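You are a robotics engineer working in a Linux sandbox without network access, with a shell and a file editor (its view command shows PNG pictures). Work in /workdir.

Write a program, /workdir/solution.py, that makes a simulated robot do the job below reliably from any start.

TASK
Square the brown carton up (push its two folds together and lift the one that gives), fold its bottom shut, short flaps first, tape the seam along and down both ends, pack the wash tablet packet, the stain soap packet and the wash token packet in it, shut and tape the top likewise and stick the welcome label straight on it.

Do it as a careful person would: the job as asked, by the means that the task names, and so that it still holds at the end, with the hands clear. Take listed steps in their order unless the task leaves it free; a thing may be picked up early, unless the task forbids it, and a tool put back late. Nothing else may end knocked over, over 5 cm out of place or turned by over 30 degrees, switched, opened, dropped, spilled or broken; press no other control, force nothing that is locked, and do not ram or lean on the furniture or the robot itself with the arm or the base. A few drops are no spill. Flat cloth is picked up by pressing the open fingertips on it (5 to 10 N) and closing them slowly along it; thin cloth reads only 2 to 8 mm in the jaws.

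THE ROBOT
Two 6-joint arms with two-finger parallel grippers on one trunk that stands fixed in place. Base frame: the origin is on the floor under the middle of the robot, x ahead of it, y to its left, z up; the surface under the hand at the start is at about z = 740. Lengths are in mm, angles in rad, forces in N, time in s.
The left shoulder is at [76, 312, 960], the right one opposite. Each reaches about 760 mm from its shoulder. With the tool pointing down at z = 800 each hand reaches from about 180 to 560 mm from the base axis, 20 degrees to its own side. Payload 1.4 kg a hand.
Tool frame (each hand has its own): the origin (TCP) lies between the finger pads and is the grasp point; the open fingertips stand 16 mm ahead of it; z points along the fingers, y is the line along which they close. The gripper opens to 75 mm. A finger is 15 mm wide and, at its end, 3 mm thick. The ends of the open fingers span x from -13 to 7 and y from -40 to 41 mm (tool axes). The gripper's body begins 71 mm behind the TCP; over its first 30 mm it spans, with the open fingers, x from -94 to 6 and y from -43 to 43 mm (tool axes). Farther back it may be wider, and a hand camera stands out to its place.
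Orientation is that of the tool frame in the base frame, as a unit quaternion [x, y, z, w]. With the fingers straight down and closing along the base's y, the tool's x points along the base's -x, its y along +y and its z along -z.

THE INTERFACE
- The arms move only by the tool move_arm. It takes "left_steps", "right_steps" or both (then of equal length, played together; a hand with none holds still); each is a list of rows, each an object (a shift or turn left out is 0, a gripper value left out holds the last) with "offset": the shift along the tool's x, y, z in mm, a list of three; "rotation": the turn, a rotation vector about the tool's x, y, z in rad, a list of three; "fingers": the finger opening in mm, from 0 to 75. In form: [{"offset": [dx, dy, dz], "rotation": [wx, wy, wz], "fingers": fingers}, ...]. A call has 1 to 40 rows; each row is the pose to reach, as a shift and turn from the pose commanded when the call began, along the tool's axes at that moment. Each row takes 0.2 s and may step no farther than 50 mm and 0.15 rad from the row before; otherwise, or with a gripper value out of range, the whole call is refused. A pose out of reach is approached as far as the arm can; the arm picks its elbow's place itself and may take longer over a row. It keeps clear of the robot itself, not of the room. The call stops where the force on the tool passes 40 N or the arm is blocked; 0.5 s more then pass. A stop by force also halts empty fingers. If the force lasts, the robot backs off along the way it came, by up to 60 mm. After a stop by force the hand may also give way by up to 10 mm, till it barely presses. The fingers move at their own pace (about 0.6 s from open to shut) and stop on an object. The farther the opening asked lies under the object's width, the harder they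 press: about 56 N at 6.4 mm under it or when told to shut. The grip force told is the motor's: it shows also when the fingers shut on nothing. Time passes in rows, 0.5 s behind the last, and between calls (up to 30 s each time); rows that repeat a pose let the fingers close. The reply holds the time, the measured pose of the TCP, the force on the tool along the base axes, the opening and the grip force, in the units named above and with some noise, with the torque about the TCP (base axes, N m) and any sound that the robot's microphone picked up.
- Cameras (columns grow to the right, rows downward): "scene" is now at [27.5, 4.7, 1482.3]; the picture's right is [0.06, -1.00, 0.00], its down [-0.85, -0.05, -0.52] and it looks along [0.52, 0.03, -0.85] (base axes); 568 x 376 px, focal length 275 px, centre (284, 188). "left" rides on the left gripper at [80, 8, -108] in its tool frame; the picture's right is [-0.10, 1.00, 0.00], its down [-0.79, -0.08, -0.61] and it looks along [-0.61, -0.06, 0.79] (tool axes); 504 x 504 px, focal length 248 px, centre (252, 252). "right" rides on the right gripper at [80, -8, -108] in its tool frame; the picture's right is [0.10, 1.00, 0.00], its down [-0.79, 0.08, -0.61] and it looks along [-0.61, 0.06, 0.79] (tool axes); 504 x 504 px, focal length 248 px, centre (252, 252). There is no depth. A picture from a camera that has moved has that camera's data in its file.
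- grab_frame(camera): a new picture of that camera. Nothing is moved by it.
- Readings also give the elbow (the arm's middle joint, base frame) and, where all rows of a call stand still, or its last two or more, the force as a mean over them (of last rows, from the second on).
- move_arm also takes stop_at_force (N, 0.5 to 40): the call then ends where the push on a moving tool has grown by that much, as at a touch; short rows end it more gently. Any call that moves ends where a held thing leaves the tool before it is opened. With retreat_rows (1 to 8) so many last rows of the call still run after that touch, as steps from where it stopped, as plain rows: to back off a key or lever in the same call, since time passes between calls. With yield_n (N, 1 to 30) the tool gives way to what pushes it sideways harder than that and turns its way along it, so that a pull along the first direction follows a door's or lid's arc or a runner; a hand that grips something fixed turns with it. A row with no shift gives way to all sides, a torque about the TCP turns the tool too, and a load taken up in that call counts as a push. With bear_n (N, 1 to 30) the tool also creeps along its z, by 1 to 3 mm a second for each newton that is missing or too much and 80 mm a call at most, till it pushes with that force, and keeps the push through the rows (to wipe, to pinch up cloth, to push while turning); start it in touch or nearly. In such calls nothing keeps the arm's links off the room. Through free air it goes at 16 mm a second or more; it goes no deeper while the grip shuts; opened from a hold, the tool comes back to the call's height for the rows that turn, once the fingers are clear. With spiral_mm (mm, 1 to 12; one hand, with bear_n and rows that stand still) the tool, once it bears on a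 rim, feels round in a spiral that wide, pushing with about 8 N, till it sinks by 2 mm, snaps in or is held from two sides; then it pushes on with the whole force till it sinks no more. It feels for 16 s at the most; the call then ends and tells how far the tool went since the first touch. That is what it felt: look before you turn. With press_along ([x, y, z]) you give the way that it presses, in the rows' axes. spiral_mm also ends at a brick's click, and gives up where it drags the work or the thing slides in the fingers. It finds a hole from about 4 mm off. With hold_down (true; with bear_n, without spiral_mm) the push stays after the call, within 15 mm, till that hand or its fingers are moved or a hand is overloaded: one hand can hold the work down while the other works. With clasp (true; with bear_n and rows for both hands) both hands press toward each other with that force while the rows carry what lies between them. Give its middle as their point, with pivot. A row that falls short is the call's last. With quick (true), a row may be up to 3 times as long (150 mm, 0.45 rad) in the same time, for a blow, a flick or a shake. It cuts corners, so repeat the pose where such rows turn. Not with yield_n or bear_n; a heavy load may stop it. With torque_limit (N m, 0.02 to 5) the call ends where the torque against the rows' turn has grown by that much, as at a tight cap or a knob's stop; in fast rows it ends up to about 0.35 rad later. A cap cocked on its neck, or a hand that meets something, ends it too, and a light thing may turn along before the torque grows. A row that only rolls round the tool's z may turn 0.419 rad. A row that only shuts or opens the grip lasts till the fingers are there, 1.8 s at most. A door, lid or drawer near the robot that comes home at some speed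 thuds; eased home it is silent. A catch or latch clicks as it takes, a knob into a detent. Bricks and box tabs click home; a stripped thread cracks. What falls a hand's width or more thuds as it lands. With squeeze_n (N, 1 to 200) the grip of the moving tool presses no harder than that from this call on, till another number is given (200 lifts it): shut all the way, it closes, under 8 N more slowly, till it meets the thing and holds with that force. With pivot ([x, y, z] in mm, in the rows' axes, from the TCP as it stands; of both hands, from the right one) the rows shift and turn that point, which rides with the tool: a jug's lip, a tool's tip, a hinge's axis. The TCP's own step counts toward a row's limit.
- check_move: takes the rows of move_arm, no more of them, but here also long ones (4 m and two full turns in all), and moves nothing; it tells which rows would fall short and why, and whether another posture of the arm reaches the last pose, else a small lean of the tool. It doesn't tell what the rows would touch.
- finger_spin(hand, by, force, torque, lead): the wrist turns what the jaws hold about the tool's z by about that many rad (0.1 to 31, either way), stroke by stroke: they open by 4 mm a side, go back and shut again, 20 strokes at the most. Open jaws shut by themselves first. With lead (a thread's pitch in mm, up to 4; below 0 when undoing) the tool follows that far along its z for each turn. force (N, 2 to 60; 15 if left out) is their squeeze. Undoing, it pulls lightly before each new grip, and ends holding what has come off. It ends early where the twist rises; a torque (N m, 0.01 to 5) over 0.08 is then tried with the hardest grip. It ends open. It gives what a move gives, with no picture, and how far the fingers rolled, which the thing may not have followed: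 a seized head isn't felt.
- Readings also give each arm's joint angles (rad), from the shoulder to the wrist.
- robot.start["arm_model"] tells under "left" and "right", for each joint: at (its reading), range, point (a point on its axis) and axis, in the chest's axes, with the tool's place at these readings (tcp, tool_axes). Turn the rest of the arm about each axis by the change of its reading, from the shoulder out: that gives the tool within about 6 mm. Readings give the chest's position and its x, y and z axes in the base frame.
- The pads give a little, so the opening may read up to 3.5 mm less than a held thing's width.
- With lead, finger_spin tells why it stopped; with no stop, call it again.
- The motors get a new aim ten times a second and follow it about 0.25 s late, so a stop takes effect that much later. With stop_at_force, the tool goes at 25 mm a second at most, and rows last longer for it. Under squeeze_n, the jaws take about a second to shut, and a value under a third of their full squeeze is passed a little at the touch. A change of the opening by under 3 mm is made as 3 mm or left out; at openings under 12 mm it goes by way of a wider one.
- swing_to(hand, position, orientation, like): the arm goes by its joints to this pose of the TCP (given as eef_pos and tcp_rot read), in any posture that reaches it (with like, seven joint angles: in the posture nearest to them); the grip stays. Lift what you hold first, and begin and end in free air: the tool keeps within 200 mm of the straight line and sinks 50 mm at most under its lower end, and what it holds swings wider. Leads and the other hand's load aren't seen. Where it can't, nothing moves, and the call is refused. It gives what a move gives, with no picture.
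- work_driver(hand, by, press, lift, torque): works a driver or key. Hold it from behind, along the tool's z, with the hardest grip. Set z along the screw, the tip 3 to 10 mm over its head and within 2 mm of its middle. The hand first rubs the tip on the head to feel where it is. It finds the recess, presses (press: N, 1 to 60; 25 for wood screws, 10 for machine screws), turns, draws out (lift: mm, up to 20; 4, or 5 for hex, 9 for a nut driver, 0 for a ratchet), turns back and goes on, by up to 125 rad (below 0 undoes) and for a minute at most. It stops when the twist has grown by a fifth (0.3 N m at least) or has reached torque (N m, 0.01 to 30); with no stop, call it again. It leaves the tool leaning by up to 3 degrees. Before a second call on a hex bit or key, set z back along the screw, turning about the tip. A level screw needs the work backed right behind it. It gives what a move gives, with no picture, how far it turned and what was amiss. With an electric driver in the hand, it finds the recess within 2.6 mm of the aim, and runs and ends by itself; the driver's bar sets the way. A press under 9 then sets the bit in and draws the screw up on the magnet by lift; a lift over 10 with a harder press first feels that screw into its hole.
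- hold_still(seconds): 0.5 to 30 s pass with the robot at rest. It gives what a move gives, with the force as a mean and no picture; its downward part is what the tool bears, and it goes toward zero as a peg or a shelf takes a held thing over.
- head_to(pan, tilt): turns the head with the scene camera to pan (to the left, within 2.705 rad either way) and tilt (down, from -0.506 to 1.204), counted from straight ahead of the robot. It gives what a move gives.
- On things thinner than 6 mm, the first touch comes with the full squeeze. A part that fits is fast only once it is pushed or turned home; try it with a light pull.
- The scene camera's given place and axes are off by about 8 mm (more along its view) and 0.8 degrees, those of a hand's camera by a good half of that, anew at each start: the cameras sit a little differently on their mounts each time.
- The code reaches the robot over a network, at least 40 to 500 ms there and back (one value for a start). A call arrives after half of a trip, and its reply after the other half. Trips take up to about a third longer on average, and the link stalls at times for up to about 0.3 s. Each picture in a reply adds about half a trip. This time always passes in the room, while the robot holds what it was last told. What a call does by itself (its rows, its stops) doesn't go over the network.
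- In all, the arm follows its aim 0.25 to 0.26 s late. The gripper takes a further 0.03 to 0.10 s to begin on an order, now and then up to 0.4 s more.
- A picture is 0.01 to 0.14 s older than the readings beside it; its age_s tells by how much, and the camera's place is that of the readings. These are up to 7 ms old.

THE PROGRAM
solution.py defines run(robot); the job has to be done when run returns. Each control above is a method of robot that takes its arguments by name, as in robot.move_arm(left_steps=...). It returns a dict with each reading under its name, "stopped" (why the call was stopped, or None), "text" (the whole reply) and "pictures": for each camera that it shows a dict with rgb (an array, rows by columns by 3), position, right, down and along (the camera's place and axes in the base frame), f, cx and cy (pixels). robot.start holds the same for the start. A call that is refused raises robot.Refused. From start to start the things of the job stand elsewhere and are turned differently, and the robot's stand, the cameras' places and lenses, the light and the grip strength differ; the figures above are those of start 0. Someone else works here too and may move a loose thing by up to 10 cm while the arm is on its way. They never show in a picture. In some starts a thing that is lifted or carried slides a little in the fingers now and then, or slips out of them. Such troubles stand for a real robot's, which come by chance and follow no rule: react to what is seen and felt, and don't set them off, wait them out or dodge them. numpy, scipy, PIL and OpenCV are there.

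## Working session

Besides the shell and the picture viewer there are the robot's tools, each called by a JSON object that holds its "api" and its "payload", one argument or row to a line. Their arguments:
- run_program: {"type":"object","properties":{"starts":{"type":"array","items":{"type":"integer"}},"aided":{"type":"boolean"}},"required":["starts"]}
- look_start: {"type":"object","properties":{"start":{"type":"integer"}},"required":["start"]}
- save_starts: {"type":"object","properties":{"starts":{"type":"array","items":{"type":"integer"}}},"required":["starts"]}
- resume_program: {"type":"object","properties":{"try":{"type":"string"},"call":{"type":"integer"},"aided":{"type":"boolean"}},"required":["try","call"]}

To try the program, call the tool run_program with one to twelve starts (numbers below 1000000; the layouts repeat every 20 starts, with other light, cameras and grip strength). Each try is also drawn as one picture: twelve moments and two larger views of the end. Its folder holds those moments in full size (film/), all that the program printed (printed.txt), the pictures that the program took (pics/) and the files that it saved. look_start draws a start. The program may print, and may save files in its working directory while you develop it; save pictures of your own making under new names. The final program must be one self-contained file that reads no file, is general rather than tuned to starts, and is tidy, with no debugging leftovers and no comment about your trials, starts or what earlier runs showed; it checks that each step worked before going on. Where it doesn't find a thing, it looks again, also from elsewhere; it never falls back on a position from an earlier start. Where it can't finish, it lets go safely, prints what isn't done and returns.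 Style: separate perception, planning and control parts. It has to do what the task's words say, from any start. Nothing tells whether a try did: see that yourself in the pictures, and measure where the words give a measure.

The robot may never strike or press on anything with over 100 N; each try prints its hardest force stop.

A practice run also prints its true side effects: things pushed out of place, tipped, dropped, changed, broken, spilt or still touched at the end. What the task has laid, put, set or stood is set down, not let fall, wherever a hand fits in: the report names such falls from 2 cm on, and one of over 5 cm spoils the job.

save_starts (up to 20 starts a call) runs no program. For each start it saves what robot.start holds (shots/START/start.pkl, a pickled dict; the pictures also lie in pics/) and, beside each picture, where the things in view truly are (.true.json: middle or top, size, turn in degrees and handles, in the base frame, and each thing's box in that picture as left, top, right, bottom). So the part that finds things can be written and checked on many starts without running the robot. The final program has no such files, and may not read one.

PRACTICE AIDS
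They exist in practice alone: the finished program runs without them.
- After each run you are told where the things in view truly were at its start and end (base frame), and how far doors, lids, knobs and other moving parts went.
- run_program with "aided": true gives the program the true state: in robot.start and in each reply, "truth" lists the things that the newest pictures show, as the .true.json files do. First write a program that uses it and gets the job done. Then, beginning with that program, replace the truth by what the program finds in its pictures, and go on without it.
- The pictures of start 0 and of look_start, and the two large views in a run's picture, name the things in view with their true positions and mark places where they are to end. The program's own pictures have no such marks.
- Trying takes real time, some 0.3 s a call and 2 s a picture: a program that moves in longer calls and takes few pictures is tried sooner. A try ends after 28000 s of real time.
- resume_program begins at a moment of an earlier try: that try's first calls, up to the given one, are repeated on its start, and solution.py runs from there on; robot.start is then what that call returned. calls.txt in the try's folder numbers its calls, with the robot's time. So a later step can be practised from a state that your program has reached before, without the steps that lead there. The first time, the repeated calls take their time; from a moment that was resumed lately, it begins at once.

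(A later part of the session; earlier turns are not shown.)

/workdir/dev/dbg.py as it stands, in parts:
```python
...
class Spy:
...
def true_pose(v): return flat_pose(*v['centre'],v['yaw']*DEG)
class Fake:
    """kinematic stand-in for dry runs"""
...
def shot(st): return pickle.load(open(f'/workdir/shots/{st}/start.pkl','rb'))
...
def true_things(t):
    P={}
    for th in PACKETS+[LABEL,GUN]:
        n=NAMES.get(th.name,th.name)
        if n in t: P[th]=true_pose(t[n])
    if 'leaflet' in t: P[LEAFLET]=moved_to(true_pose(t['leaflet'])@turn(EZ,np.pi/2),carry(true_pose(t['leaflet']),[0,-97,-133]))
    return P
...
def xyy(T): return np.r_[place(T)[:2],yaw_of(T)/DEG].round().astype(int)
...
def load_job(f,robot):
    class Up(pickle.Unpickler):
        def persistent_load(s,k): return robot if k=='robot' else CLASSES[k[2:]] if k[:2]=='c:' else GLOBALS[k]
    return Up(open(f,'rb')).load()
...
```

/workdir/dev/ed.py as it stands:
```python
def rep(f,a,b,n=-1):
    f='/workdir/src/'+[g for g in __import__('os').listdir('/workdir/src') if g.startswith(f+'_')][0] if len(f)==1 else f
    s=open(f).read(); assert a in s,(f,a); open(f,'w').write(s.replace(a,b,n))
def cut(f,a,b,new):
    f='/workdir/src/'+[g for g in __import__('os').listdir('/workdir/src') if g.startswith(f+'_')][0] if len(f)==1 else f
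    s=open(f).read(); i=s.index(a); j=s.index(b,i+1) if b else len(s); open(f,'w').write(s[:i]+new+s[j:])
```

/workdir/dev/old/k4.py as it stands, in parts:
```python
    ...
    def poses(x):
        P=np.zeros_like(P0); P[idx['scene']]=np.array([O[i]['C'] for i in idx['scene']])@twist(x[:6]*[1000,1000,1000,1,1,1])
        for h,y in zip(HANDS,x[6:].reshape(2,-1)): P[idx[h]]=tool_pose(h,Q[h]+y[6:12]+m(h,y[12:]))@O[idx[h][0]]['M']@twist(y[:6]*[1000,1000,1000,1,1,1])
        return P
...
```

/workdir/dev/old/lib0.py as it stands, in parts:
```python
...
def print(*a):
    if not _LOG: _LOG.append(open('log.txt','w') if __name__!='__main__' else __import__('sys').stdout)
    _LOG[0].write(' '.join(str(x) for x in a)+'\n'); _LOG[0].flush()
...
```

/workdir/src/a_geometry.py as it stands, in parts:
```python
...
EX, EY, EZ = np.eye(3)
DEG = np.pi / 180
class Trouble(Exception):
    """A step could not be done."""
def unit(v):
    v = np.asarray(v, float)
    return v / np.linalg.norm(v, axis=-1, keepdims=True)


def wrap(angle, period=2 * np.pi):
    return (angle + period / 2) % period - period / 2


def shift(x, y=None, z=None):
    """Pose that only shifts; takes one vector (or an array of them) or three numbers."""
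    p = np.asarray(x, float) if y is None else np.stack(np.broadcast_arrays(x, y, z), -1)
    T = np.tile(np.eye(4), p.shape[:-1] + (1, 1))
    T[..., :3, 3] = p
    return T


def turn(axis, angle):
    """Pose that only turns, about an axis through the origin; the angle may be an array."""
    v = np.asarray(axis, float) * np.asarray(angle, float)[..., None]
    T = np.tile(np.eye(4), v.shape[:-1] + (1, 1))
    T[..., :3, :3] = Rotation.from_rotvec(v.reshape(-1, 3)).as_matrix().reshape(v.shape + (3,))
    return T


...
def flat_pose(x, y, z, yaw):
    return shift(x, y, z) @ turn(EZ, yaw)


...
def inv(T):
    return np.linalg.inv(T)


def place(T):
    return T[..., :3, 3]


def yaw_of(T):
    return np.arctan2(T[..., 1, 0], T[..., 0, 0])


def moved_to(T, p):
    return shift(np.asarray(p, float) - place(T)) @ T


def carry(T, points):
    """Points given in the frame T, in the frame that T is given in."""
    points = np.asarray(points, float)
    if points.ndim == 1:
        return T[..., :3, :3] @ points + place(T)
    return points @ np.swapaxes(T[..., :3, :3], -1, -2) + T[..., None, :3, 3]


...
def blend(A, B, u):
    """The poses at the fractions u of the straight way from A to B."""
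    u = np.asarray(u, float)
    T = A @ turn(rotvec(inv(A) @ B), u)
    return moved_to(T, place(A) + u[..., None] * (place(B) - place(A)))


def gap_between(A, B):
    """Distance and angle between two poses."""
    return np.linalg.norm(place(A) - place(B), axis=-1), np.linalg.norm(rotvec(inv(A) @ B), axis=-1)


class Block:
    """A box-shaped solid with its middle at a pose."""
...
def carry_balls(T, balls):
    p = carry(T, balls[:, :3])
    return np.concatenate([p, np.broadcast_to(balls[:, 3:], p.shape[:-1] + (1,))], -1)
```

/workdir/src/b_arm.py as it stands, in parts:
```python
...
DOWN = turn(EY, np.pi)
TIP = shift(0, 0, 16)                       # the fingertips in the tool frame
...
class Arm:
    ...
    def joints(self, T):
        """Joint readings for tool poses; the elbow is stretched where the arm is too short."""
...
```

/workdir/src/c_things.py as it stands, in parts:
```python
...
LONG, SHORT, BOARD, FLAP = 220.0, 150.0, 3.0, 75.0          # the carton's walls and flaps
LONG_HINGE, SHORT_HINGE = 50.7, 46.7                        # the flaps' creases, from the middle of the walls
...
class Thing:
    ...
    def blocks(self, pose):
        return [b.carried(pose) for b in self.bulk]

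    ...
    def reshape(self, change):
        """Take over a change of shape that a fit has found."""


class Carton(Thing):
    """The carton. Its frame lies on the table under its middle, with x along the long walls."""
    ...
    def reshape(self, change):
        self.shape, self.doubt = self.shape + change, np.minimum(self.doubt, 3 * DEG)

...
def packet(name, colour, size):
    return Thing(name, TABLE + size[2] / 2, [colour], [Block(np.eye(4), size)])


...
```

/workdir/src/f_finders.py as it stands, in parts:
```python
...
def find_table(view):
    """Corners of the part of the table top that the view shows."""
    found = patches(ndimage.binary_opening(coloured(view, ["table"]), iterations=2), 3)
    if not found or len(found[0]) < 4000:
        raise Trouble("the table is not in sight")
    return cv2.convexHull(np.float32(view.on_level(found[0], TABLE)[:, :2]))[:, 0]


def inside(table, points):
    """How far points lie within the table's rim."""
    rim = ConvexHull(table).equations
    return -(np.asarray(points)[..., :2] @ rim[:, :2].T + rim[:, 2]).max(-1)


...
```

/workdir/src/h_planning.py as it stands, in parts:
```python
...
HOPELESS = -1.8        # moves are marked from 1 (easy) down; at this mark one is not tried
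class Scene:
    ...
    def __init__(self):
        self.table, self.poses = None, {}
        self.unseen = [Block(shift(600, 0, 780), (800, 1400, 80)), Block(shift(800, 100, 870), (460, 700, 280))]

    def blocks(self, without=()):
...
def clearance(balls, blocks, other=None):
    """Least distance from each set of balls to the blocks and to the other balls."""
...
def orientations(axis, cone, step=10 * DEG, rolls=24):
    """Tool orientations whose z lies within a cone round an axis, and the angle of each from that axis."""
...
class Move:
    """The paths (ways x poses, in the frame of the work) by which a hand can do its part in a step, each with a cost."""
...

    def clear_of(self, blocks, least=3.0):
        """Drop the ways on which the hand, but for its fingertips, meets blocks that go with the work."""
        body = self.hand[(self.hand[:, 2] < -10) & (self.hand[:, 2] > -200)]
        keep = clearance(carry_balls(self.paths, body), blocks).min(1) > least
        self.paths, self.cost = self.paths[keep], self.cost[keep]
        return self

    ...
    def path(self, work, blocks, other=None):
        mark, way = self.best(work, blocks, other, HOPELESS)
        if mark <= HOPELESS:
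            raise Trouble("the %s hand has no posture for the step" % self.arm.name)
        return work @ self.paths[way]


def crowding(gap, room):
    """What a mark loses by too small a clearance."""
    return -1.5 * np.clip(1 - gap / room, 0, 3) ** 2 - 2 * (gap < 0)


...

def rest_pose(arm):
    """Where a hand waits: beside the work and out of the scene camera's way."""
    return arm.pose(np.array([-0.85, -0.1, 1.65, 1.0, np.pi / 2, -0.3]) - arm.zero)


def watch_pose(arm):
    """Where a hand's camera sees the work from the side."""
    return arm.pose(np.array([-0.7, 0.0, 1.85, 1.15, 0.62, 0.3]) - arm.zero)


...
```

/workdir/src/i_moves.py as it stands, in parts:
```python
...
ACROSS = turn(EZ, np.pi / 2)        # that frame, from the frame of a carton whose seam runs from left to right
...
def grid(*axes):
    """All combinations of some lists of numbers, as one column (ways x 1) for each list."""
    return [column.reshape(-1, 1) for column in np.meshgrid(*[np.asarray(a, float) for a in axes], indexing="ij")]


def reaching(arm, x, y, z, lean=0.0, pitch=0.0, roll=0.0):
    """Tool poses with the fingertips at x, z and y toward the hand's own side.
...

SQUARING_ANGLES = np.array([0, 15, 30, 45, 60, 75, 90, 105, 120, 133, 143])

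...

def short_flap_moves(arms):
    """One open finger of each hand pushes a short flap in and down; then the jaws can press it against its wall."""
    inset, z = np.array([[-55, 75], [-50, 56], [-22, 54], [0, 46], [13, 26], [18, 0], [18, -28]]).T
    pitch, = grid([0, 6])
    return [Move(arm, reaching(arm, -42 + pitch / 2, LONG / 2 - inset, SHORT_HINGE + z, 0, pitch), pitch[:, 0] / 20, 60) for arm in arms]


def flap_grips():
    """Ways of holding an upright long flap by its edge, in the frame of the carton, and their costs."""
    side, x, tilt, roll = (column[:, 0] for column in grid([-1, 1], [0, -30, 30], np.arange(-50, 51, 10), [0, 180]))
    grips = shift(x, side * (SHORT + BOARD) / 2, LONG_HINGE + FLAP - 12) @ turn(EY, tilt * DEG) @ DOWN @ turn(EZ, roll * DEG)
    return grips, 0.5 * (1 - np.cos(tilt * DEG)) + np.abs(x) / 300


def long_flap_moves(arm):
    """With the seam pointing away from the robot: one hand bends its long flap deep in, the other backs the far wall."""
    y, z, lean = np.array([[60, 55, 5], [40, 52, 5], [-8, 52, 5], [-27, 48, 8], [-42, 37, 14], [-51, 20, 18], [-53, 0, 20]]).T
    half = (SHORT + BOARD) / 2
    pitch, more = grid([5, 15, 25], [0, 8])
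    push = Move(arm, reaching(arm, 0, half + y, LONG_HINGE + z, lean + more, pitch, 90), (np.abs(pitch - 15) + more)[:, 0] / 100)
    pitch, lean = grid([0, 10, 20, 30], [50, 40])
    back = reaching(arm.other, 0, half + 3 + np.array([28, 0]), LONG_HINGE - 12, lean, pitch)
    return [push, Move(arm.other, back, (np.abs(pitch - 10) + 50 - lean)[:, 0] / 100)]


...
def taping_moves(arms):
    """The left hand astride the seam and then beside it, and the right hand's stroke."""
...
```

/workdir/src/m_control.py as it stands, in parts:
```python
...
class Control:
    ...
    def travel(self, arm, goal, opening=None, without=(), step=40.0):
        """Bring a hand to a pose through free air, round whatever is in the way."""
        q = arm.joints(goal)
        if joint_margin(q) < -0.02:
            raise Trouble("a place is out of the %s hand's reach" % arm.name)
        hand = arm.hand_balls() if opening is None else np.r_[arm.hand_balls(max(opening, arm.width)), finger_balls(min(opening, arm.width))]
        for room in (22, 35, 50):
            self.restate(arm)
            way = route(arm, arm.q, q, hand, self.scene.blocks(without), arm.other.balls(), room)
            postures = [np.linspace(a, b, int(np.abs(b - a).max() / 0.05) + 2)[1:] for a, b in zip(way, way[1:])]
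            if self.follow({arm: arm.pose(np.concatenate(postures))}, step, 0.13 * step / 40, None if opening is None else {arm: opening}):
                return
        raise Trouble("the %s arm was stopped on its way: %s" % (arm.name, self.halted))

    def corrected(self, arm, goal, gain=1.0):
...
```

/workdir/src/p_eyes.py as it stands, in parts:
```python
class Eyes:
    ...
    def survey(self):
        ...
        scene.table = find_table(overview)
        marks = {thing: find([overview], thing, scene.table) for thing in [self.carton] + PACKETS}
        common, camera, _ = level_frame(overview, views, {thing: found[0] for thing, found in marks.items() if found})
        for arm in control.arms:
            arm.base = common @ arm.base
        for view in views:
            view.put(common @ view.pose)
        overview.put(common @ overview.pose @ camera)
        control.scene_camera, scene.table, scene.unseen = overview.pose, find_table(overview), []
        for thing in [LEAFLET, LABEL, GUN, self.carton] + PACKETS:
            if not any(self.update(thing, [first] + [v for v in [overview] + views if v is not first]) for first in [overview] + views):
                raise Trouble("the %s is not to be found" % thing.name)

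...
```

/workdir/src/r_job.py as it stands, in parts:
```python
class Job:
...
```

View /tmp/a.png

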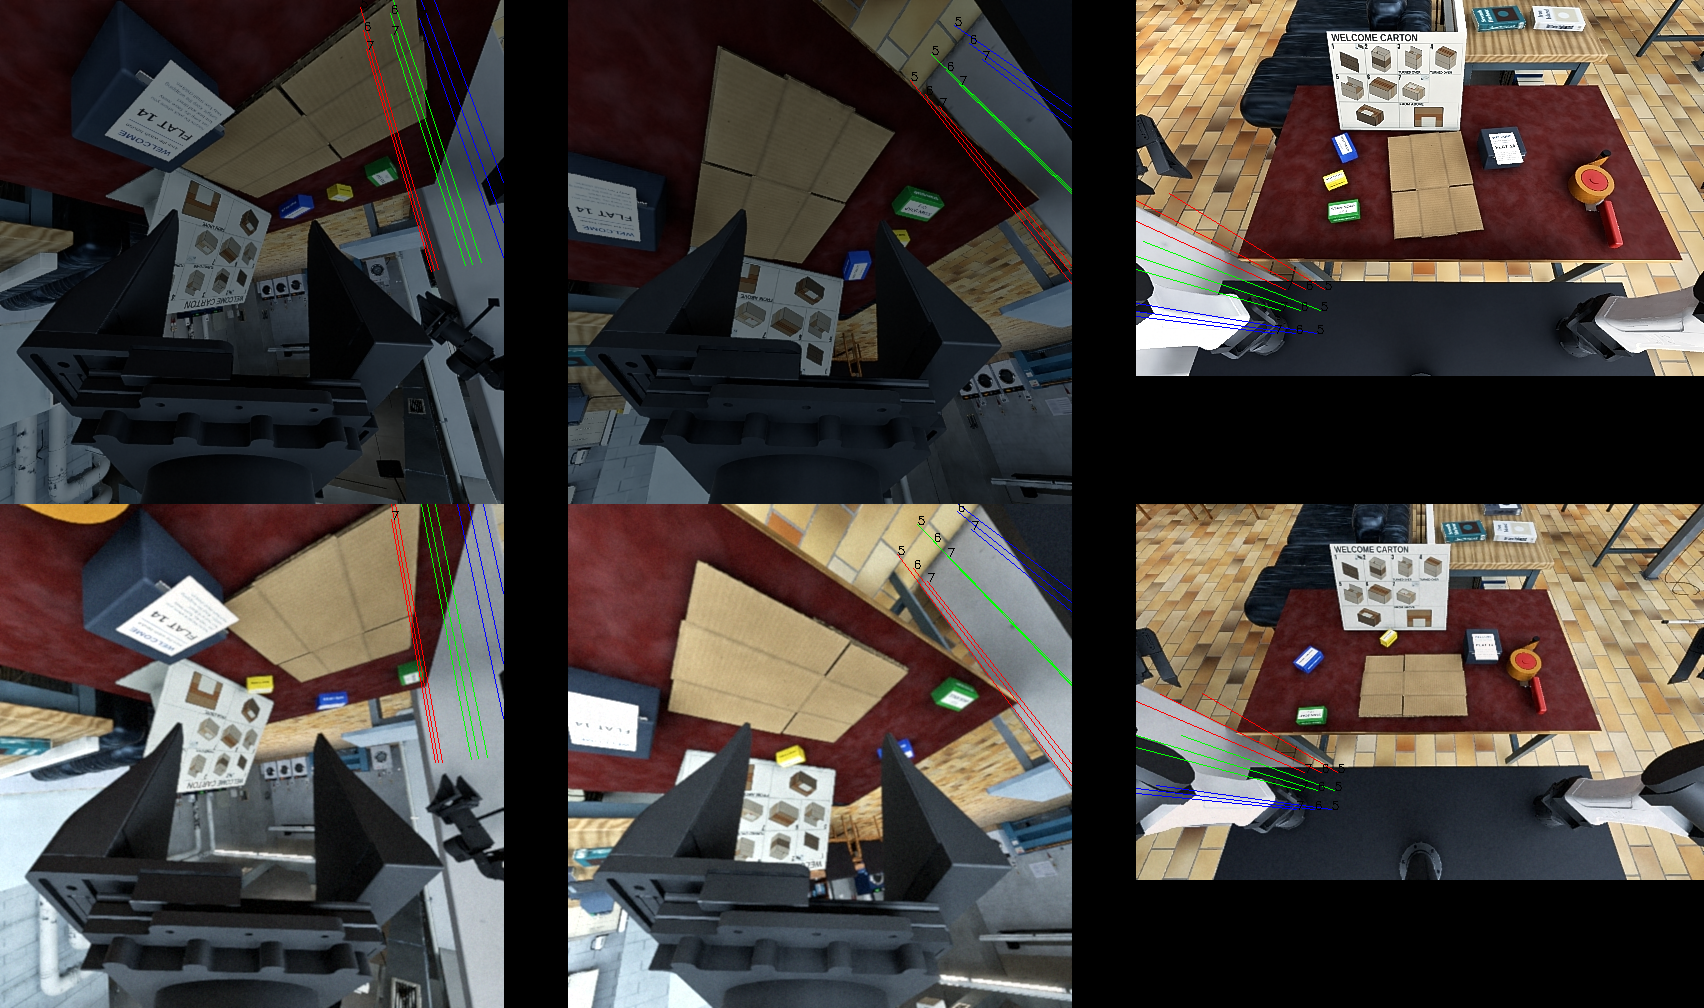

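```bash
cd /workdir/dev; python3 - <<'E'
from ed import *
rep('h',"""Block(shift(800, 100, 870), (460, 700, 280))]
""","""Block(shift(800, 100, 870), (460, 700, 280))] + self.sides(-480, 460)

    @staticmethod
    def sides(right, left):
        \"\"\"Nothing is known of the room beside the table, so the arms keep out of it.\"\"\"
        return [Block(shift(0, y, 1000), (700, 200, 2000), "room") for y in (right - 190, left + 190)]
""")
rep('p',"control.scene_camera, scene.table, scene.unseen = overview.pose, find_table(overview), []","""control.scene_camera, scene.table = overview.pose, find_table(overview)
        scene.unseen = scene.sides(scene.table[:, 1].min(), scene.table[:, 1].max())""")
rep('h',"np.array([-0.85, -0.1, 1.65, 1.0, np.pi / 2, -0.3])","np.array([-0.35, -0.15, 1.55, 1.0, np.pi / 2, -0.1])")
rep('h',"np.array([-0.7, 0.0, 1.85, 1.15, 0.62, 0.3])","np.array([-0.5, -0.1, 1.8, 1.15, 0.7, 0.2])")
rep('m',"""                return
        raise Trouble("the %s arm was stopped""","""                return
            if "force" in self.halted or "blocked" in self.halted:
                break
        raise Trouble("the %s arm was stopped""")
rep('h','''    def clear_of(self''','''    def within(self, T):
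        """The same move, for a frame in which its own frame is T."""
        move = copy.copy(self)
        move.paths = T @ self.paths
        return move

    def balls(self, path):
        return self.arm.balls(self.arm.joints(path), self.hand).reshape(-1, 4)

    def clear_of(self''')
rep('h','''def rest_pose(arm):''','''def slide_route(thing, start, goal, blocks, table, room=12.0):
    """Poses along which a thing slides over the table from start to goal, bent round what is in the way."""
    half = np.linspace(0, 1, 7)
    bends = np.array([shift(dx, dy, 0) @ blend(start, goal, u) for u in (0.5, 0, 1)
                      for dx in (0, -40, 40, -90, 90) for dy in (0, -40, 40, -100, 100, -180, 180)])
    routes = np.array([np.r_[blend(start, bend, half), blend(bend, goal, half[1:])] for bend in bends])
    gaps = clearance(carry_balls(routes, thing.balls()), blocks)
    lack = np.maximum(np.minimum(room, gaps[:, [0, -1]].min(1, keepdims=True)) - gaps, 0).max(1)
    lack += np.maximum(min(40, inside(table, place(start))) - inside(table, place(routes)), 0).max(1)
    steps, turns = gap_between(routes[:, :-1], routes[:, 1:])
    return routes[np.argmin(np.hypot(steps, 100 * turns).sum(1) + 40 * lack)]


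def rest_pose(arm):''')
cut('i','SQUARING_ANGLES =','def short_flap_moves','''def hovering(paths, first=60.0, last=None):
    """Paths that begin, and may end, some way above."""
    ends = [shift(0, 0, last) @ paths[..., -1:, :, :]] if last else []
    return np.concatenate([shift(0, 0, first) @ paths[..., :1, :, :], paths] + ends, -3)


def packet_grips(packet, tilts, leans=(0,), alongs=(0,), depth=22.0):
    """Ways of holding a packet by its long sides, in its own frame, and their costs."""
    tilt, lean, along, flip = (column[:, 0] for column in grid(tilts, leans, alongs, [0, 180]))
    tips = shift(along, 0, packet.size[2] / 2 - depth) @ turn(EY, -tilt * DEG) @ turn(EX, lean * DEG)
    return turn(EZ, flip * DEG) @ tips @ DOWN @ inv(TIP), np.abs(tilt - tilts[0]) / 150 + np.abs(lean) / 40


def carrying_move(arm, packet, route):
    """Take a packet and carry it just above the table along a route."""
    grips, cost = packet_grips(packet, [0, -15, 15, -30, 30, -45, 45], [0, -10, 10])
    return Move(arm, hovering(route @ grips[:, None], 60, 60), cost, packet.size[1] + 14, room=8)


def dragging_move(arm, packet, route):
    """Press on a packet that is too far to grip and draw it along a route."""
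    ahead = unit(place(route[-1]) - place(route[0]))
    hands, tilts = orientations(-EZ, 70 * DEG)
    spots = shift(place(route) + 0.2 * packet.size[1] * ahead + packet.size[2] / 2 * EZ)
    return Move(arm, hovering(spots @ hands[:, None] @ inv(TIP), 40, 40), tilts / 2, room=8)


def flat_sliding_moves(arms, route):
    """Both hands press on the flat carton, far apart, and slide it along a route; one pair of moves for each pair of spots."""
    pairs, middle = [], inv(route[len(route) // 2])
    for spot, back in itertools.product([(150, 0), (140, 85), (140, -85), (0, 100), (70, 100), (-70, 100)], (0, 50)):
        spots = np.array([spot + (0,), np.negative(spot + (0,))]) - back * middle[:3, 0] + [0, 0, 10]
        spots = spots[np.argsort(-spots @ middle[:3, 1])]
        if (np.abs(spots[:, :2]) < [165, 108]).all() and (spots[0] - spots[1]) @ middle[:3, 1] > 150:
            pitch, lean = grid([10, 25, 40], [0, 15, 30])
            pairs.append([Move(arm, hovering(shift(carry(route, spot)) @ reaching(arm, 0, 0, 0, lean, pitch), 50, 50),
                               (pitch + lean)[:, 0] / 200 + (170 - np.linalg.norm(spots[0] - spots[1]) / 2) / 100)
                          for arm, spot in zip(arms, spots)])
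    return pairs


SQUARING_ANGLES = np.array([0, 15, 30, 45, 60, 75, 90, 105, 120, 133, 143])


def squaring_moves(arms):
    """The hands come down beside the flat carton; then the left one bars one fold, the right one takes the other round."""
    a, half = SQUARING_ANGLES * DEG, (LONG + SHORT) / 2
    pitch, x = grid([0, 10, 20], [0, -20])
    lean, cost = np.interp(np.r_[0, a], [45 * DEG, 105 * DEG], [40, 55]), (pitch / 100 - x / 200)[:, 0]
    barring = np.r_[half + 16, half + 2 + 0 * a], 0 * lean
    rising = np.r_[half + 16, half - SHORT + (SHORT + 2) * np.cos(a) + 3 * np.sin(a)], np.r_[0, 4 + (SHORT - 2) * np.sin(a)]
    return [Move(arm, hovering(reaching(arm, x, y, z, lean, pitch)), cost).within(ACROSS) for arm, (y, z) in zip(arms, (barring, rising))]


def clasp_moves(arms, carton, start, goal, spin):
    """Hold the carton between both hands, by the walls that face left and right, and take it from start to goal.

    On the way it spins about the line between the hands, its near side going up. Also returns its balls on the way.
    """
    quarter = turn(EZ, -np.round(yaw_of(start) / (np.pi / 2)) * np.pi / 2)
    half = (LONG if abs(quarter[0, 1]) > 0.5 else SHORT) / 2 + BOARD
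    height = carton.middle()[2, 3] - (12 if carton.stance == "on flaps" and spin else 0)
    u = np.r_[0, np.linspace(0, 1, 3 + int(abs(spin) / 0.4)), 1]
    balls = carry_balls(turn(EY, spin * u) @ shift(0, 0, -height) @ inv(quarter), carton.balls())
    lift = -balls[..., 2].min(1) + np.r_[0, np.full(len(u) - 2, 14 if spin else 5), 0]
    axes = blend(start, goal, u) @ quarter @ shift(0, 0, lift)
    order = np.r_[0, 0, np.arange(len(u)), -1, -1]
    apart, above = np.r_[36, 26, 0 * u, 26, 36], np.r_[45, np.zeros(len(u) + 2), 45]
    moves = []
    for arm in arms:
        tilts = [11, 5, 17] if spin else [50, 35, 65]
        first, tilt, toward = grid(np.arange(-180, 180, 15) if spin else [-30, 0, 30], tilts, [-30, 0, 30, 60, 90] if spin else [0, 15, 30])
        slant = turn(EY, -toward * DEG) @ turn(EX, arm.side * tilt * DEG) @ turn(EY, toward * DEG)
        hands = slant @ turn(EY, first * DEG + spin * u[order]) @ turn(EX, -arm.side * np.pi / 2) @ DOWN @ inv(TIP)
        paths = axes[order] @ shift(0, arm.side * (half + apart), above) @ hands
        moves.append(Move(arm, paths, np.abs(tilt[:, 0] - tilts[0]) / 60, room=10))
    return moves, np.concatenate([carry_balls(T, b) for T, b in zip(axes, balls)])


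''')
cut('i','def flap_grips','def long_flap_moves','''def flap_carrying_move(arm, carton, route):
    """Hold an upright long flap by its edge and take the carton along a route."""
    side, x, tilt, roll = (column[:, 0] for column in grid([-1, 1], [0, -30, 30], np.arange(-50, 51, 10), [0, 180]))
    grips = shift(x, side * (SHORT + BOARD) / 2, LONG_HINGE + FLAP - 10) @ turn(EY, tilt * DEG) @ DOWN @ turn(EZ, roll * DEG)
    paths = hovering(route @ carton.middle() @ grips[:, None], 55, 55)
    return Move(arm, paths, 0.5 * (1 - np.cos(tilt * DEG)) + np.abs(x) / 300, 40)


''')
rep('i',"pitch[:, 0] / 20, 60) for arm in arms]","pitch[:, 0] / 20, 60).within(ACROSS)\n            for arm in arms]")
E
cat > ../src/j_stations.py <<'E'
class Stations:
    """The places on the table where the steps are best done, chosen by reach and by the room between the other things."""

    def __init__(self, scene, arms, carton):
        self.table, self.arms = scene.table, arms
        self.fixed = scene.blocks(PACKETS + [carton, "table"])
        self.taken = []                 # balls of the carton and the hands in the planned steps
        self.lengthwise, self.crosswise = {}, {}
        for stance in ("on flaps", "on bottom"):
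            box = Carton(stance, 90)
            moves = taping_moves(arms) + long_flap_moves(arms[0]) + long_flap_moves(arms[1])
            self.lengthwise[stance] = self.choose(box, np.arange(-52, 1, 7.5), [m.within(box.middle()) for m in moves], flat_pose(380, 30, 0, -0.4))
            self.crosswise[stance] = self.choose(box, [-90, -80, -100], [m.within(box.middle()) for m in short_flap_moves(arms)],
                                                 moved_to(inv(ACROSS), place(self.lengthwise[stance])))
        beside = moved_to(inv(ACROSS), place(self.crosswise["on flaps"]) - (SHORT / 2) * EY)
        self.flat = self.choose(carton, [-90, -80, -100, -70, -110], squaring_moves(arms), beside, overhang=35)
        shut = Carton("on flaps", 90, 90)
        moves, _ = clasp_moves(arms, shut, np.eye(4), np.eye(4), np.pi)
        self.flipping = self.choose(shut, [0, -10, 10], moves, moved_to(np.eye(4), place(self.lengthwise["on flaps"])))
        route = slide_route(carton, scene.poses[carton], self.flat, self.fixed, self.table)
        self.taken = np.concatenate(self.taken + [carry_balls(route, carton.balls()).reshape(-1, 4)])

    def choose(self, thing, yaws, moves, near, overhang=8):
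        x, y, yaw = (column[:, 0] for column in grid(np.arange(290, 500, 12), np.arange(-120, 200, 15), yaws))
        spots = flat_pose(x, y, thing.level, yaw * DEG)
        balls = thing.balls()
        corners = np.array(list(itertools.product(*np.c_[balls.min(0), balls.max(0)][:3])))
        spots = spots[inside(self.table, carry(spots, corners)).min(1) > -overhang]
        hull = Block(shift(corners.mean(0)), np.ptp(corners, axis=0)).balls(40)
        cost = (-crowding(clearance(carry_balls(spots, hull), self.fixed), 30) + np.abs(wrap(yaw_of(spots) - yaw_of(near))) / 3
                + np.linalg.norm((place(spots) - place(near))[:, :2], axis=1) / 800)
        mark, best = best_station(spots, cost, moves, self.fixed)
        if mark <= HOPELESS:
            raise Trouble("there is no place on the table for one of the steps")
        self.taken += [carry_balls(spots[best], hull)] + [move.balls(move.path(spots[best], self.fixed)) for move in moves]
        return spots[best]


E
cat > p3.py <<'E'
exec(open('/workdir/dev/base.py').read())
def job_of(st):
    f=sorted(glob.glob(f'/workdir/runs/*_start{st}/ck_survey*.pkl'))
    if f: return load_job(f[-1],None)[0]
    V,t=pickle.load(open(f'/workdir/dev/k/v{st}.pkl','rb')); J=Job(Spy(Fake(shot(st)))); S=J.scene; S.table=find_table(V['scene'][0]); S.unseen=S.sides(S.table[:,1].min(),S.table[:,1].max())
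    S.poses=true_things(t); S.poses[J.carton]=moved_to(true_pose(t['carton']),carry(true_pose(t['carton']),[75,0,-2])); return J
_bs=best_station; M=[]
def best_station(*a): r=_bs(*a); M.append(r[0]); return r
if __name__=='__main__':
  for st in map(int,sys.argv[1:]):
    J=job_of(st); t0=time.time(); M.clear()
    try: P=Stations(J.scene,J.arms,J.carton); print(st,*['%s %.1f'%(xyy(T),m) for T,m in zip([P.lengthwise['on flaps'],P.crosswise['on flaps'],P.lengthwise['on bottom'],P.crosswise['on bottom'],P.flat,P.flipping],M)],'%.0fs'%(time.time()-t0))
    except Trouble as e: print(st,e,np.round(M,1))
E
(python3 p3.py 0 1 2 3 4 12 > /tmp/o1 2>&1 & python3 p3.py 5 6 7 8 9 > /tmp/o2 2>&1; wait; cat /tmp/o1 /tmp/o2)
```

```text
0 [386  15 -22] 0.9 [326   0 -90] 0.3 [458 105 -22] 0.7 [398  60 -90] 0.9 [350 -75 -90] 1.0 [386  15   0] 0.8 13s
1 [386  15 -22] 0.9 [326   0 -90] 0.3 [410   0 -44] -0.1 [410   0 -90] 1.0 [290 -60 -90] 1.0 [374  15   0] 0.8 8s
2 [386  15 -22] 0.9 [326   0 -90] 0.3 [410   0 -44] 0.2 [410   0 -90] 1.0 [326 -75 -90] 1.0 [374  15   0] 0.8 10s
3 [386  15 -22] 0.9 [326   0 -90] 0.3 [458 105 -22] 0.7 [398  60 -90] 0.9 [302 135 -90] 0.7 [458 135  10] 0.5 21s
4 [386  15 -22] 0.9 [326   0 -90] 0.3 [434  30 -37] 0.5 [410  30 -90] 1.0 [326 -75 -90] 1.0 [386  15   0] 0.8 12s
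12 [374  30 -22] 0.9 [314   0 -90] 0.1 [410 -15 -44] 0.0 [386 -15 -90] 1.0 [290 -75 -90] 1.0 [362  30   0] 0.7 10sbash:  7387 Killed                     python3 p3.py 5 6 7 8 9 > /tmp/o2 2>&1
```

```bash
cd /workdir; ls; ls src dev dev/old; wc -l src/*.py dev/*.py; free -m; cat src/a_geometry.py src/b_arm.py
```

```text
__pycache__
dev
pics
runs
shots
solution.py
src
start0
dev:
base.py
crop.py
dbg.py
ed.py
k
k1.py
last.sh
lay.py
mk.sh
mont.py
old
p1.py
p2.py
p3.py
r.sh
v1.py
v2.py
v3.py
v4.py
v5.py
v6.py
v7.py
v8.py
v9.py
x1.py

dev/old:
dbg.py
e1.py
e2.py
e3.py
e4.py
e5.py
e6.py
e7.py
e8.py
fitk.py
k1.py
k2.py
k3.py
k4.py
k5.py
k6.py
k7.py
k8.py
kin0.py
lib0.py
lib1.py
q.py
src
t.py
x1.py
x2.py
x3.py
x4.py
x5.py
x6.py
x7.py
y0.py

src:
a_geometry.py
b_arm.py
c_things.py
d_outlines.py
e_calibration.py
f_finders.py
h_planning.py
i_moves.py
j_stations.py
m_control.py
p_eyes.py
r_job.py
   144 src/a_geometry.py
   113 src/b_arm.py
   118 src/c_things.py
   181 src/d_outlines.py
    72 src/e_calibration.py
   178 src/f_finders.py
   220 src/h_planning.py
   160 src/i_moves.py
    38 src/j_stations.py
   156 src/m_control.py
    76 src/p_eyes.py
    11 src/r_job.py
    25 dev/base.py
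     7 dev/crop.py
   135 dev/dbg.py
     6 dev/ed.py
    12 dev/k1.py
    24 dev/lay.py
    13 dev/mont.py
    15 dev/p1.py
    10 dev/p2.py
    13 dev/p3.py
     8 dev/v1.py
    24 dev/v2.py
     6 dev/v3.py
    13 dev/v4.py
    15 dev/v5.py
     3 dev/v6.py
    10 dev/v7.py
     6 dev/v8.py
    16 dev/v9.py
     1 dev/x1.py
  1829 total
               total        used        free      shared  buff/cache   available
Mem:            3984         305        3741          13         122        3678
Swap:              0           0           0
"""Make up a flat carton, pack three packets in it, tape it shut and label it.

The file has four parts: models (geometry, arms, things), perception, planning and control, and the job itself.
Lengths are in mm, forces in N; poses are 4 x 4 matrices in the base frame unless said otherwise.
"""
import copy
import functools
import itertools

import cv2
import numpy as np
from scipy import ndimage, optimize
from scipy.spatial import ConvexHull
from scipy.spatial.transform import Rotation

# ======================================================================================================================
# Models: geometry
# ======================================================================================================================

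EX, EY, EZ = np.eye(3)
DEG = np.pi / 180


class Trouble(Exception):
    """A step could not be done."""


def unit(v):
    v = np.asarray(v, float)
    return v / np.linalg.norm(v, axis=-1, keepdims=True)


def wrap(angle, period=2 * np.pi):
    return (angle + period / 2) % period - period / 2


def shift(x, y=None, z=None):
    """Pose that only shifts; takes one vector (or an array of them) or three numbers."""
    p = np.asarray(x, float) if y is None else np.stack(np.broadcast_arrays(x, y, z), -1)
    T = np.tile(np.eye(4), p.shape[:-1] + (1, 1))
    T[..., :3, 3] = p
    return T


def turn(axis, angle):
    """Pose that only turns, about an axis through the origin; the angle may be an array."""
    v = np.asarray(axis, float) * np.asarray(angle, float)[..., None]
    T = np.tile(np.eye(4), v.shape[:-1] + (1, 1))
    T[..., :3, :3] = Rotation.from_rotvec(v.reshape(-1, 3)).as_matrix().reshape(v.shape + (3,))
    return T


def frame(origin, z, x):
    """Pose with its z along z and its x as near to x as it can be."""
    z = unit(z)
    x = unit(x - z * np.sum(x * z, -1, keepdims=True))
    origin, x, z = np.broadcast_arrays(np.asarray(origin, float), x, z)
    T = shift(origin)
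    T[..., :3, :3] = np.stack([x, np.cross(z, x), z], -1)
    return T


def flat_pose(x, y, z, yaw):
    return shift(x, y, z) @ turn(EZ, yaw)


def twist(x):
    """Pose from a shift and a rotation vector."""
    return shift(x[:3]) @ turn(x[3:6], 1.0)


def inv(T):
    return np.linalg.inv(T)


def place(T):
    return T[..., :3, 3]


def yaw_of(T):
    return np.arctan2(T[..., 1, 0], T[..., 0, 0])


def moved_to(T, p):
    return shift(np.asarray(p, float) - place(T)) @ T


def carry(T, points):
    """Points given in the frame T, in the frame that T is given in."""
    points = np.asarray(points, float)
    if points.ndim == 1:
        return T[..., :3, :3] @ points + place(T)
    return points @ np.swapaxes(T[..., :3, :3], -1, -2) + T[..., None, :3, 3]


def rotvec(T):
    R = T[..., :3, :3]
    return Rotation.from_matrix(R.reshape(-1, 3, 3)).as_rotvec().reshape(R.shape[:-1])


def blend(A, B, u):
    """The poses at the fractions u of the straight way from A to B."""
    u = np.asarray(u, float)
    T = A @ turn(rotvec(inv(A) @ B), u)
    return moved_to(T, place(A) + u[..., None] * (place(B) - place(A)))


def gap_between(A, B):
    """Distance and angle between two poses."""
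    return np.linalg.norm(place(A) - place(B), axis=-1), np.linalg.norm(rotvec(inv(A) @ B), axis=-1)


class Block:
    """A box-shaped solid with its middle at a pose."""

    def __init__(self, pose, size, name=""):
        self.pose, self.half, self.name = pose, np.asarray(size, float) / 2, name

    def carried(self, T):
        return Block(T @ self.pose, 2 * self.half, self.name)

    def grown(self, by):
        return Block(self.pose, 2 * (self.half + by), self.name)

    def distance(self, points):
        d = np.abs((points - place(self.pose)) @ self.pose[:3, :3]) - self.half
        return np.linalg.norm(np.maximum(d, 0), axis=-1) + np.minimum(d.max(-1), 0)

    def corners(self):
        return carry(self.pose, np.array(list(itertools.product((-1, 1), repeat=3))) * self.half)

    def balls(self, spacing=25):
        """Rows of x, y, z, radius that sample the surface."""
        lines = [np.linspace(-h, h, int(2 * h / spacing) + 2) for h in self.half]
        p = np.stack(np.meshgrid(*lines), -1).reshape(-1, 3)
        p = p[(np.abs(p) > self.half - 1e-6).any(1)]
        return np.c_[carry(self.pose, p), np.zeros(len(p))]


def carry_balls(T, balls):
    p = carry(T, balls[:, :3])
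    return np.concatenate([p, np.broadcast_to(balls[:, 3:], p.shape[:-1] + (1,))], -1)


# ======================================================================================================================
# Models: the arms
# ======================================================================================================================

DOWN = turn(EY, np.pi)
TIP = shift(0, 0, 16)                       # the fingertips in the tool frame
WRIST = np.array([-44, 0, -166.3])          # where the last two axes meet, in the tool frame
UPPER_ARM, FOREARM, FOREARM_BEND, WRIST_LINK = 264.0, np.hypot(245, 60), np.arctan2(60, 245), 74.0
JOINT_LOW = np.array([-2.583, -1.536, 0.035, -1.536, 0.035, -2.059])
JOINT_HIGH = np.array([3.019, 2.059, 3.054, 1.536, 3.107, 2.059])
JOINT_STIFFNESS = np.array([80, 80, 80, 10, 10, 10]) * 1000.0      # N mm / rad
OPEN = 75.0
NOTHING = np.zeros((0, 4))


def joint_margin(q):
    """How far (rad) a posture is from the joints' stops and from the stretched elbow; negative if beyond."""
    return np.minimum(np.minimum(q - JOINT_LOW, JOINT_HIGH - q).min(-1), (q[..., 2] - FOREARM_BEND - 0.25) / 2)


def finger_balls(opening):
    """Points on the two wedge-shaped fingers, in the tool frame."""
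    level, back, thick = [-45, -42, -32, -27, -20, -5, 16], [-98, -98, -68, -58, -45, -28, -7], [36, 34, 28, 25, 20, 10, 3]
    rows = []
    for z in (16, 8, 0, -8, -17, -26, -34, -42):
        x0, t = np.interp(z, level, back), np.interp(z, level, thick)
        for x in np.linspace(x0, 7, int((7 - x0) / 20) + 2):
            rows += [(x, s * (opening / 2 + y), z, 0) for s in (-1, 1) for y in ((0, t) if opening > 8 else (t,))]
    return np.array(rows)


class Arm:
    """One arm: where its links lie for given joint readings, and what is known of its present state."""

    def __init__(self, name):
        self.name, self.side = name, 1 if name == "left" else -1
        self.base, self.zero = shift(60, 300 * self.side, 960), np.zeros(6)     # zero: true joint angles less readings
        self.camera = np.eye(4)                                                 # the hand's camera in the tool frame
        self.q, self.width, self.load = np.zeros(6), OPEN, NOTHING              # load: what it holds, as balls
        self.other = None

    def links(self, q):
        """Frames at the six joints and at the TCP."""
        s, q = self.side, np.moveaxis(q + self.zero, -1, 0)
        steps = [self.base @ turn(EZ, -s * q[0]), shift(20, 0, 0) @ turn(EY, q[1]),
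                 shift(0, 0, UPPER_ARM) @ turn(EY, q[2] - np.pi / 2), shift(245, 0, 60) @ turn(EY, q[3] - np.pi / 2),
                 shift(0, 0, -WRIST_LINK) @ turn(EX, s * (q[4] - np.pi / 2)), turn(EZ, s * q[5]), DOWN @ shift(-WRIST)]
        return list(itertools.accumulate(steps, np.matmul))

    def pose(self, q=None):
        return self.links(self.q if q is None else q)[-1]

    def tip(self):
        return place(self.pose() @ TIP)

    def joints(self, T):
        """Joint readings for tool poses; the elbow is stretched where the arm is too short."""
        T = inv(self.base) @ T
        w = carry(T, WRIST)
        azimuth = np.arctan2(w[..., 1], w[..., 0])
        R = turn(EZ, -azimuth) @ T @ DOWN
        sway = np.arcsin(np.clip(-R[..., 1, 2], -1, 1))
        pitch, roll = np.arctan2(R[..., 0, 2], R[..., 2, 2]), np.arctan2(R[..., 1, 0], R[..., 1, 1])
        out = np.hypot(w[..., 0], w[..., 1]) - 20 + WRIST_LINK * np.sin(pitch)
        up = w[..., 2] + WRIST_LINK * np.cos(pitch)
        bend = np.arccos(np.clip((out ** 2 + up ** 2 - UPPER_ARM ** 2 - FOREARM ** 2) / (2 * UPPER_ARM * FOREARM), -1, 1))
        shoulder = np.arctan2(out, up) - np.arctan2(FOREARM * np.sin(bend), UPPER_ARM + FOREARM * np.cos(bend))
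        elbow, s = bend + FOREARM_BEND, self.side
        return np.stack([-s * azimuth, shoulder, elbow, wrap(pitch + np.pi - shoulder - elbow),
                         s * sway + np.pi / 2, s * roll], -1) - self.zero

    def margin(self, T):
        return joint_margin(self.joints(T))

    def strain(self, q, force, at):
        """By how much the soft joints give while the tool point `at` exerts the force."""
        links, s = self.links(q), self.side
        axes = np.stack([L[..., :3, :3] @ a for L, a in zip(links, [-s * EZ, EY, EY, EY, s * EX, s * EZ])], -2)
        levers = carry(links[6], at)[..., None, :] - np.stack([place(L) for L in links[:6]], -2)
        return np.sum(axes * np.cross(levers, np.asarray(force, float)[..., None, :]), -1) / JOINT_STIFFNESS

    def pressing(self, T, force, at=place(TIP)):
        """The command under which the arm rests at T while its tool point `at` exerts the force."""
        q = self.joints(T)
        return self.pose(q + self.strain(q, force, at))

    def hand_balls(self, opening=None, load=None):
        """Fingers, rack, motor, camera and load as rows of x, y, z, radius in the tool frame."""
        opening = self.width if opening is None else opening
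        half = 31 + 0.375 * opening
        rack = [(x, y, -58, 16) for x in np.linspace(-82, -9, 4) for y in np.linspace(-half, half, 5)]
        body = [(x, y, -86, 16) for x in (-78, -44, -10) for y in (-26, 0, 26)]
        motor = [(-44, 0, z, 31) for z in np.linspace(-100, -170, 4)]
        camera = [(x, 8 * self.side, z, r) for x, z, r in ((84, -120, 22), (56, -112, 14), (32, -104, 14), (10, -100, 14))]
        return np.r_[finger_balls(opening), rack + body + motor + camera, self.load if load is None else load]

    def balls(self, q=None, hand=None):
        """Hand, wrist and forearm in a posture, as balls in the base frame."""
        links = self.links(self.q if q is None else q)
        forearm = np.array([(x, 0, 60 * min(1, x / 70), 36) for x in (0, 60, 120, 180, 245)])
        wrist = np.array([(0, 0, 0, 42), (35, 0, -40, 34), (50, 0, -74, 33), (78, 0, -74, 33)], float)
        return np.concatenate([carry_balls(links[6], self.hand_balls() if hand is None else hand),
                               carry_balls(links[3], wrist), carry_balls(links[2], forearm)], -2)

    def hiding(self):
        """Balls that cover all of the arm that may be in a camera's way."""
        links, balls = self.links(self.q), self.balls()
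        upper = np.array([(0, 0, z, 44) for z in np.linspace(-20, UPPER_ARM, 8)])
        fore = np.array([(x, 0, 60 * min(1, x / 70), 40) for x in (30, 90, 150, 210)])
        balls[:, 3] = np.maximum(balls[:, 3] + 4, 11)
        return np.r_[balls, carry_balls(links[1], upper), carry_balls(links[2], fore)]
```

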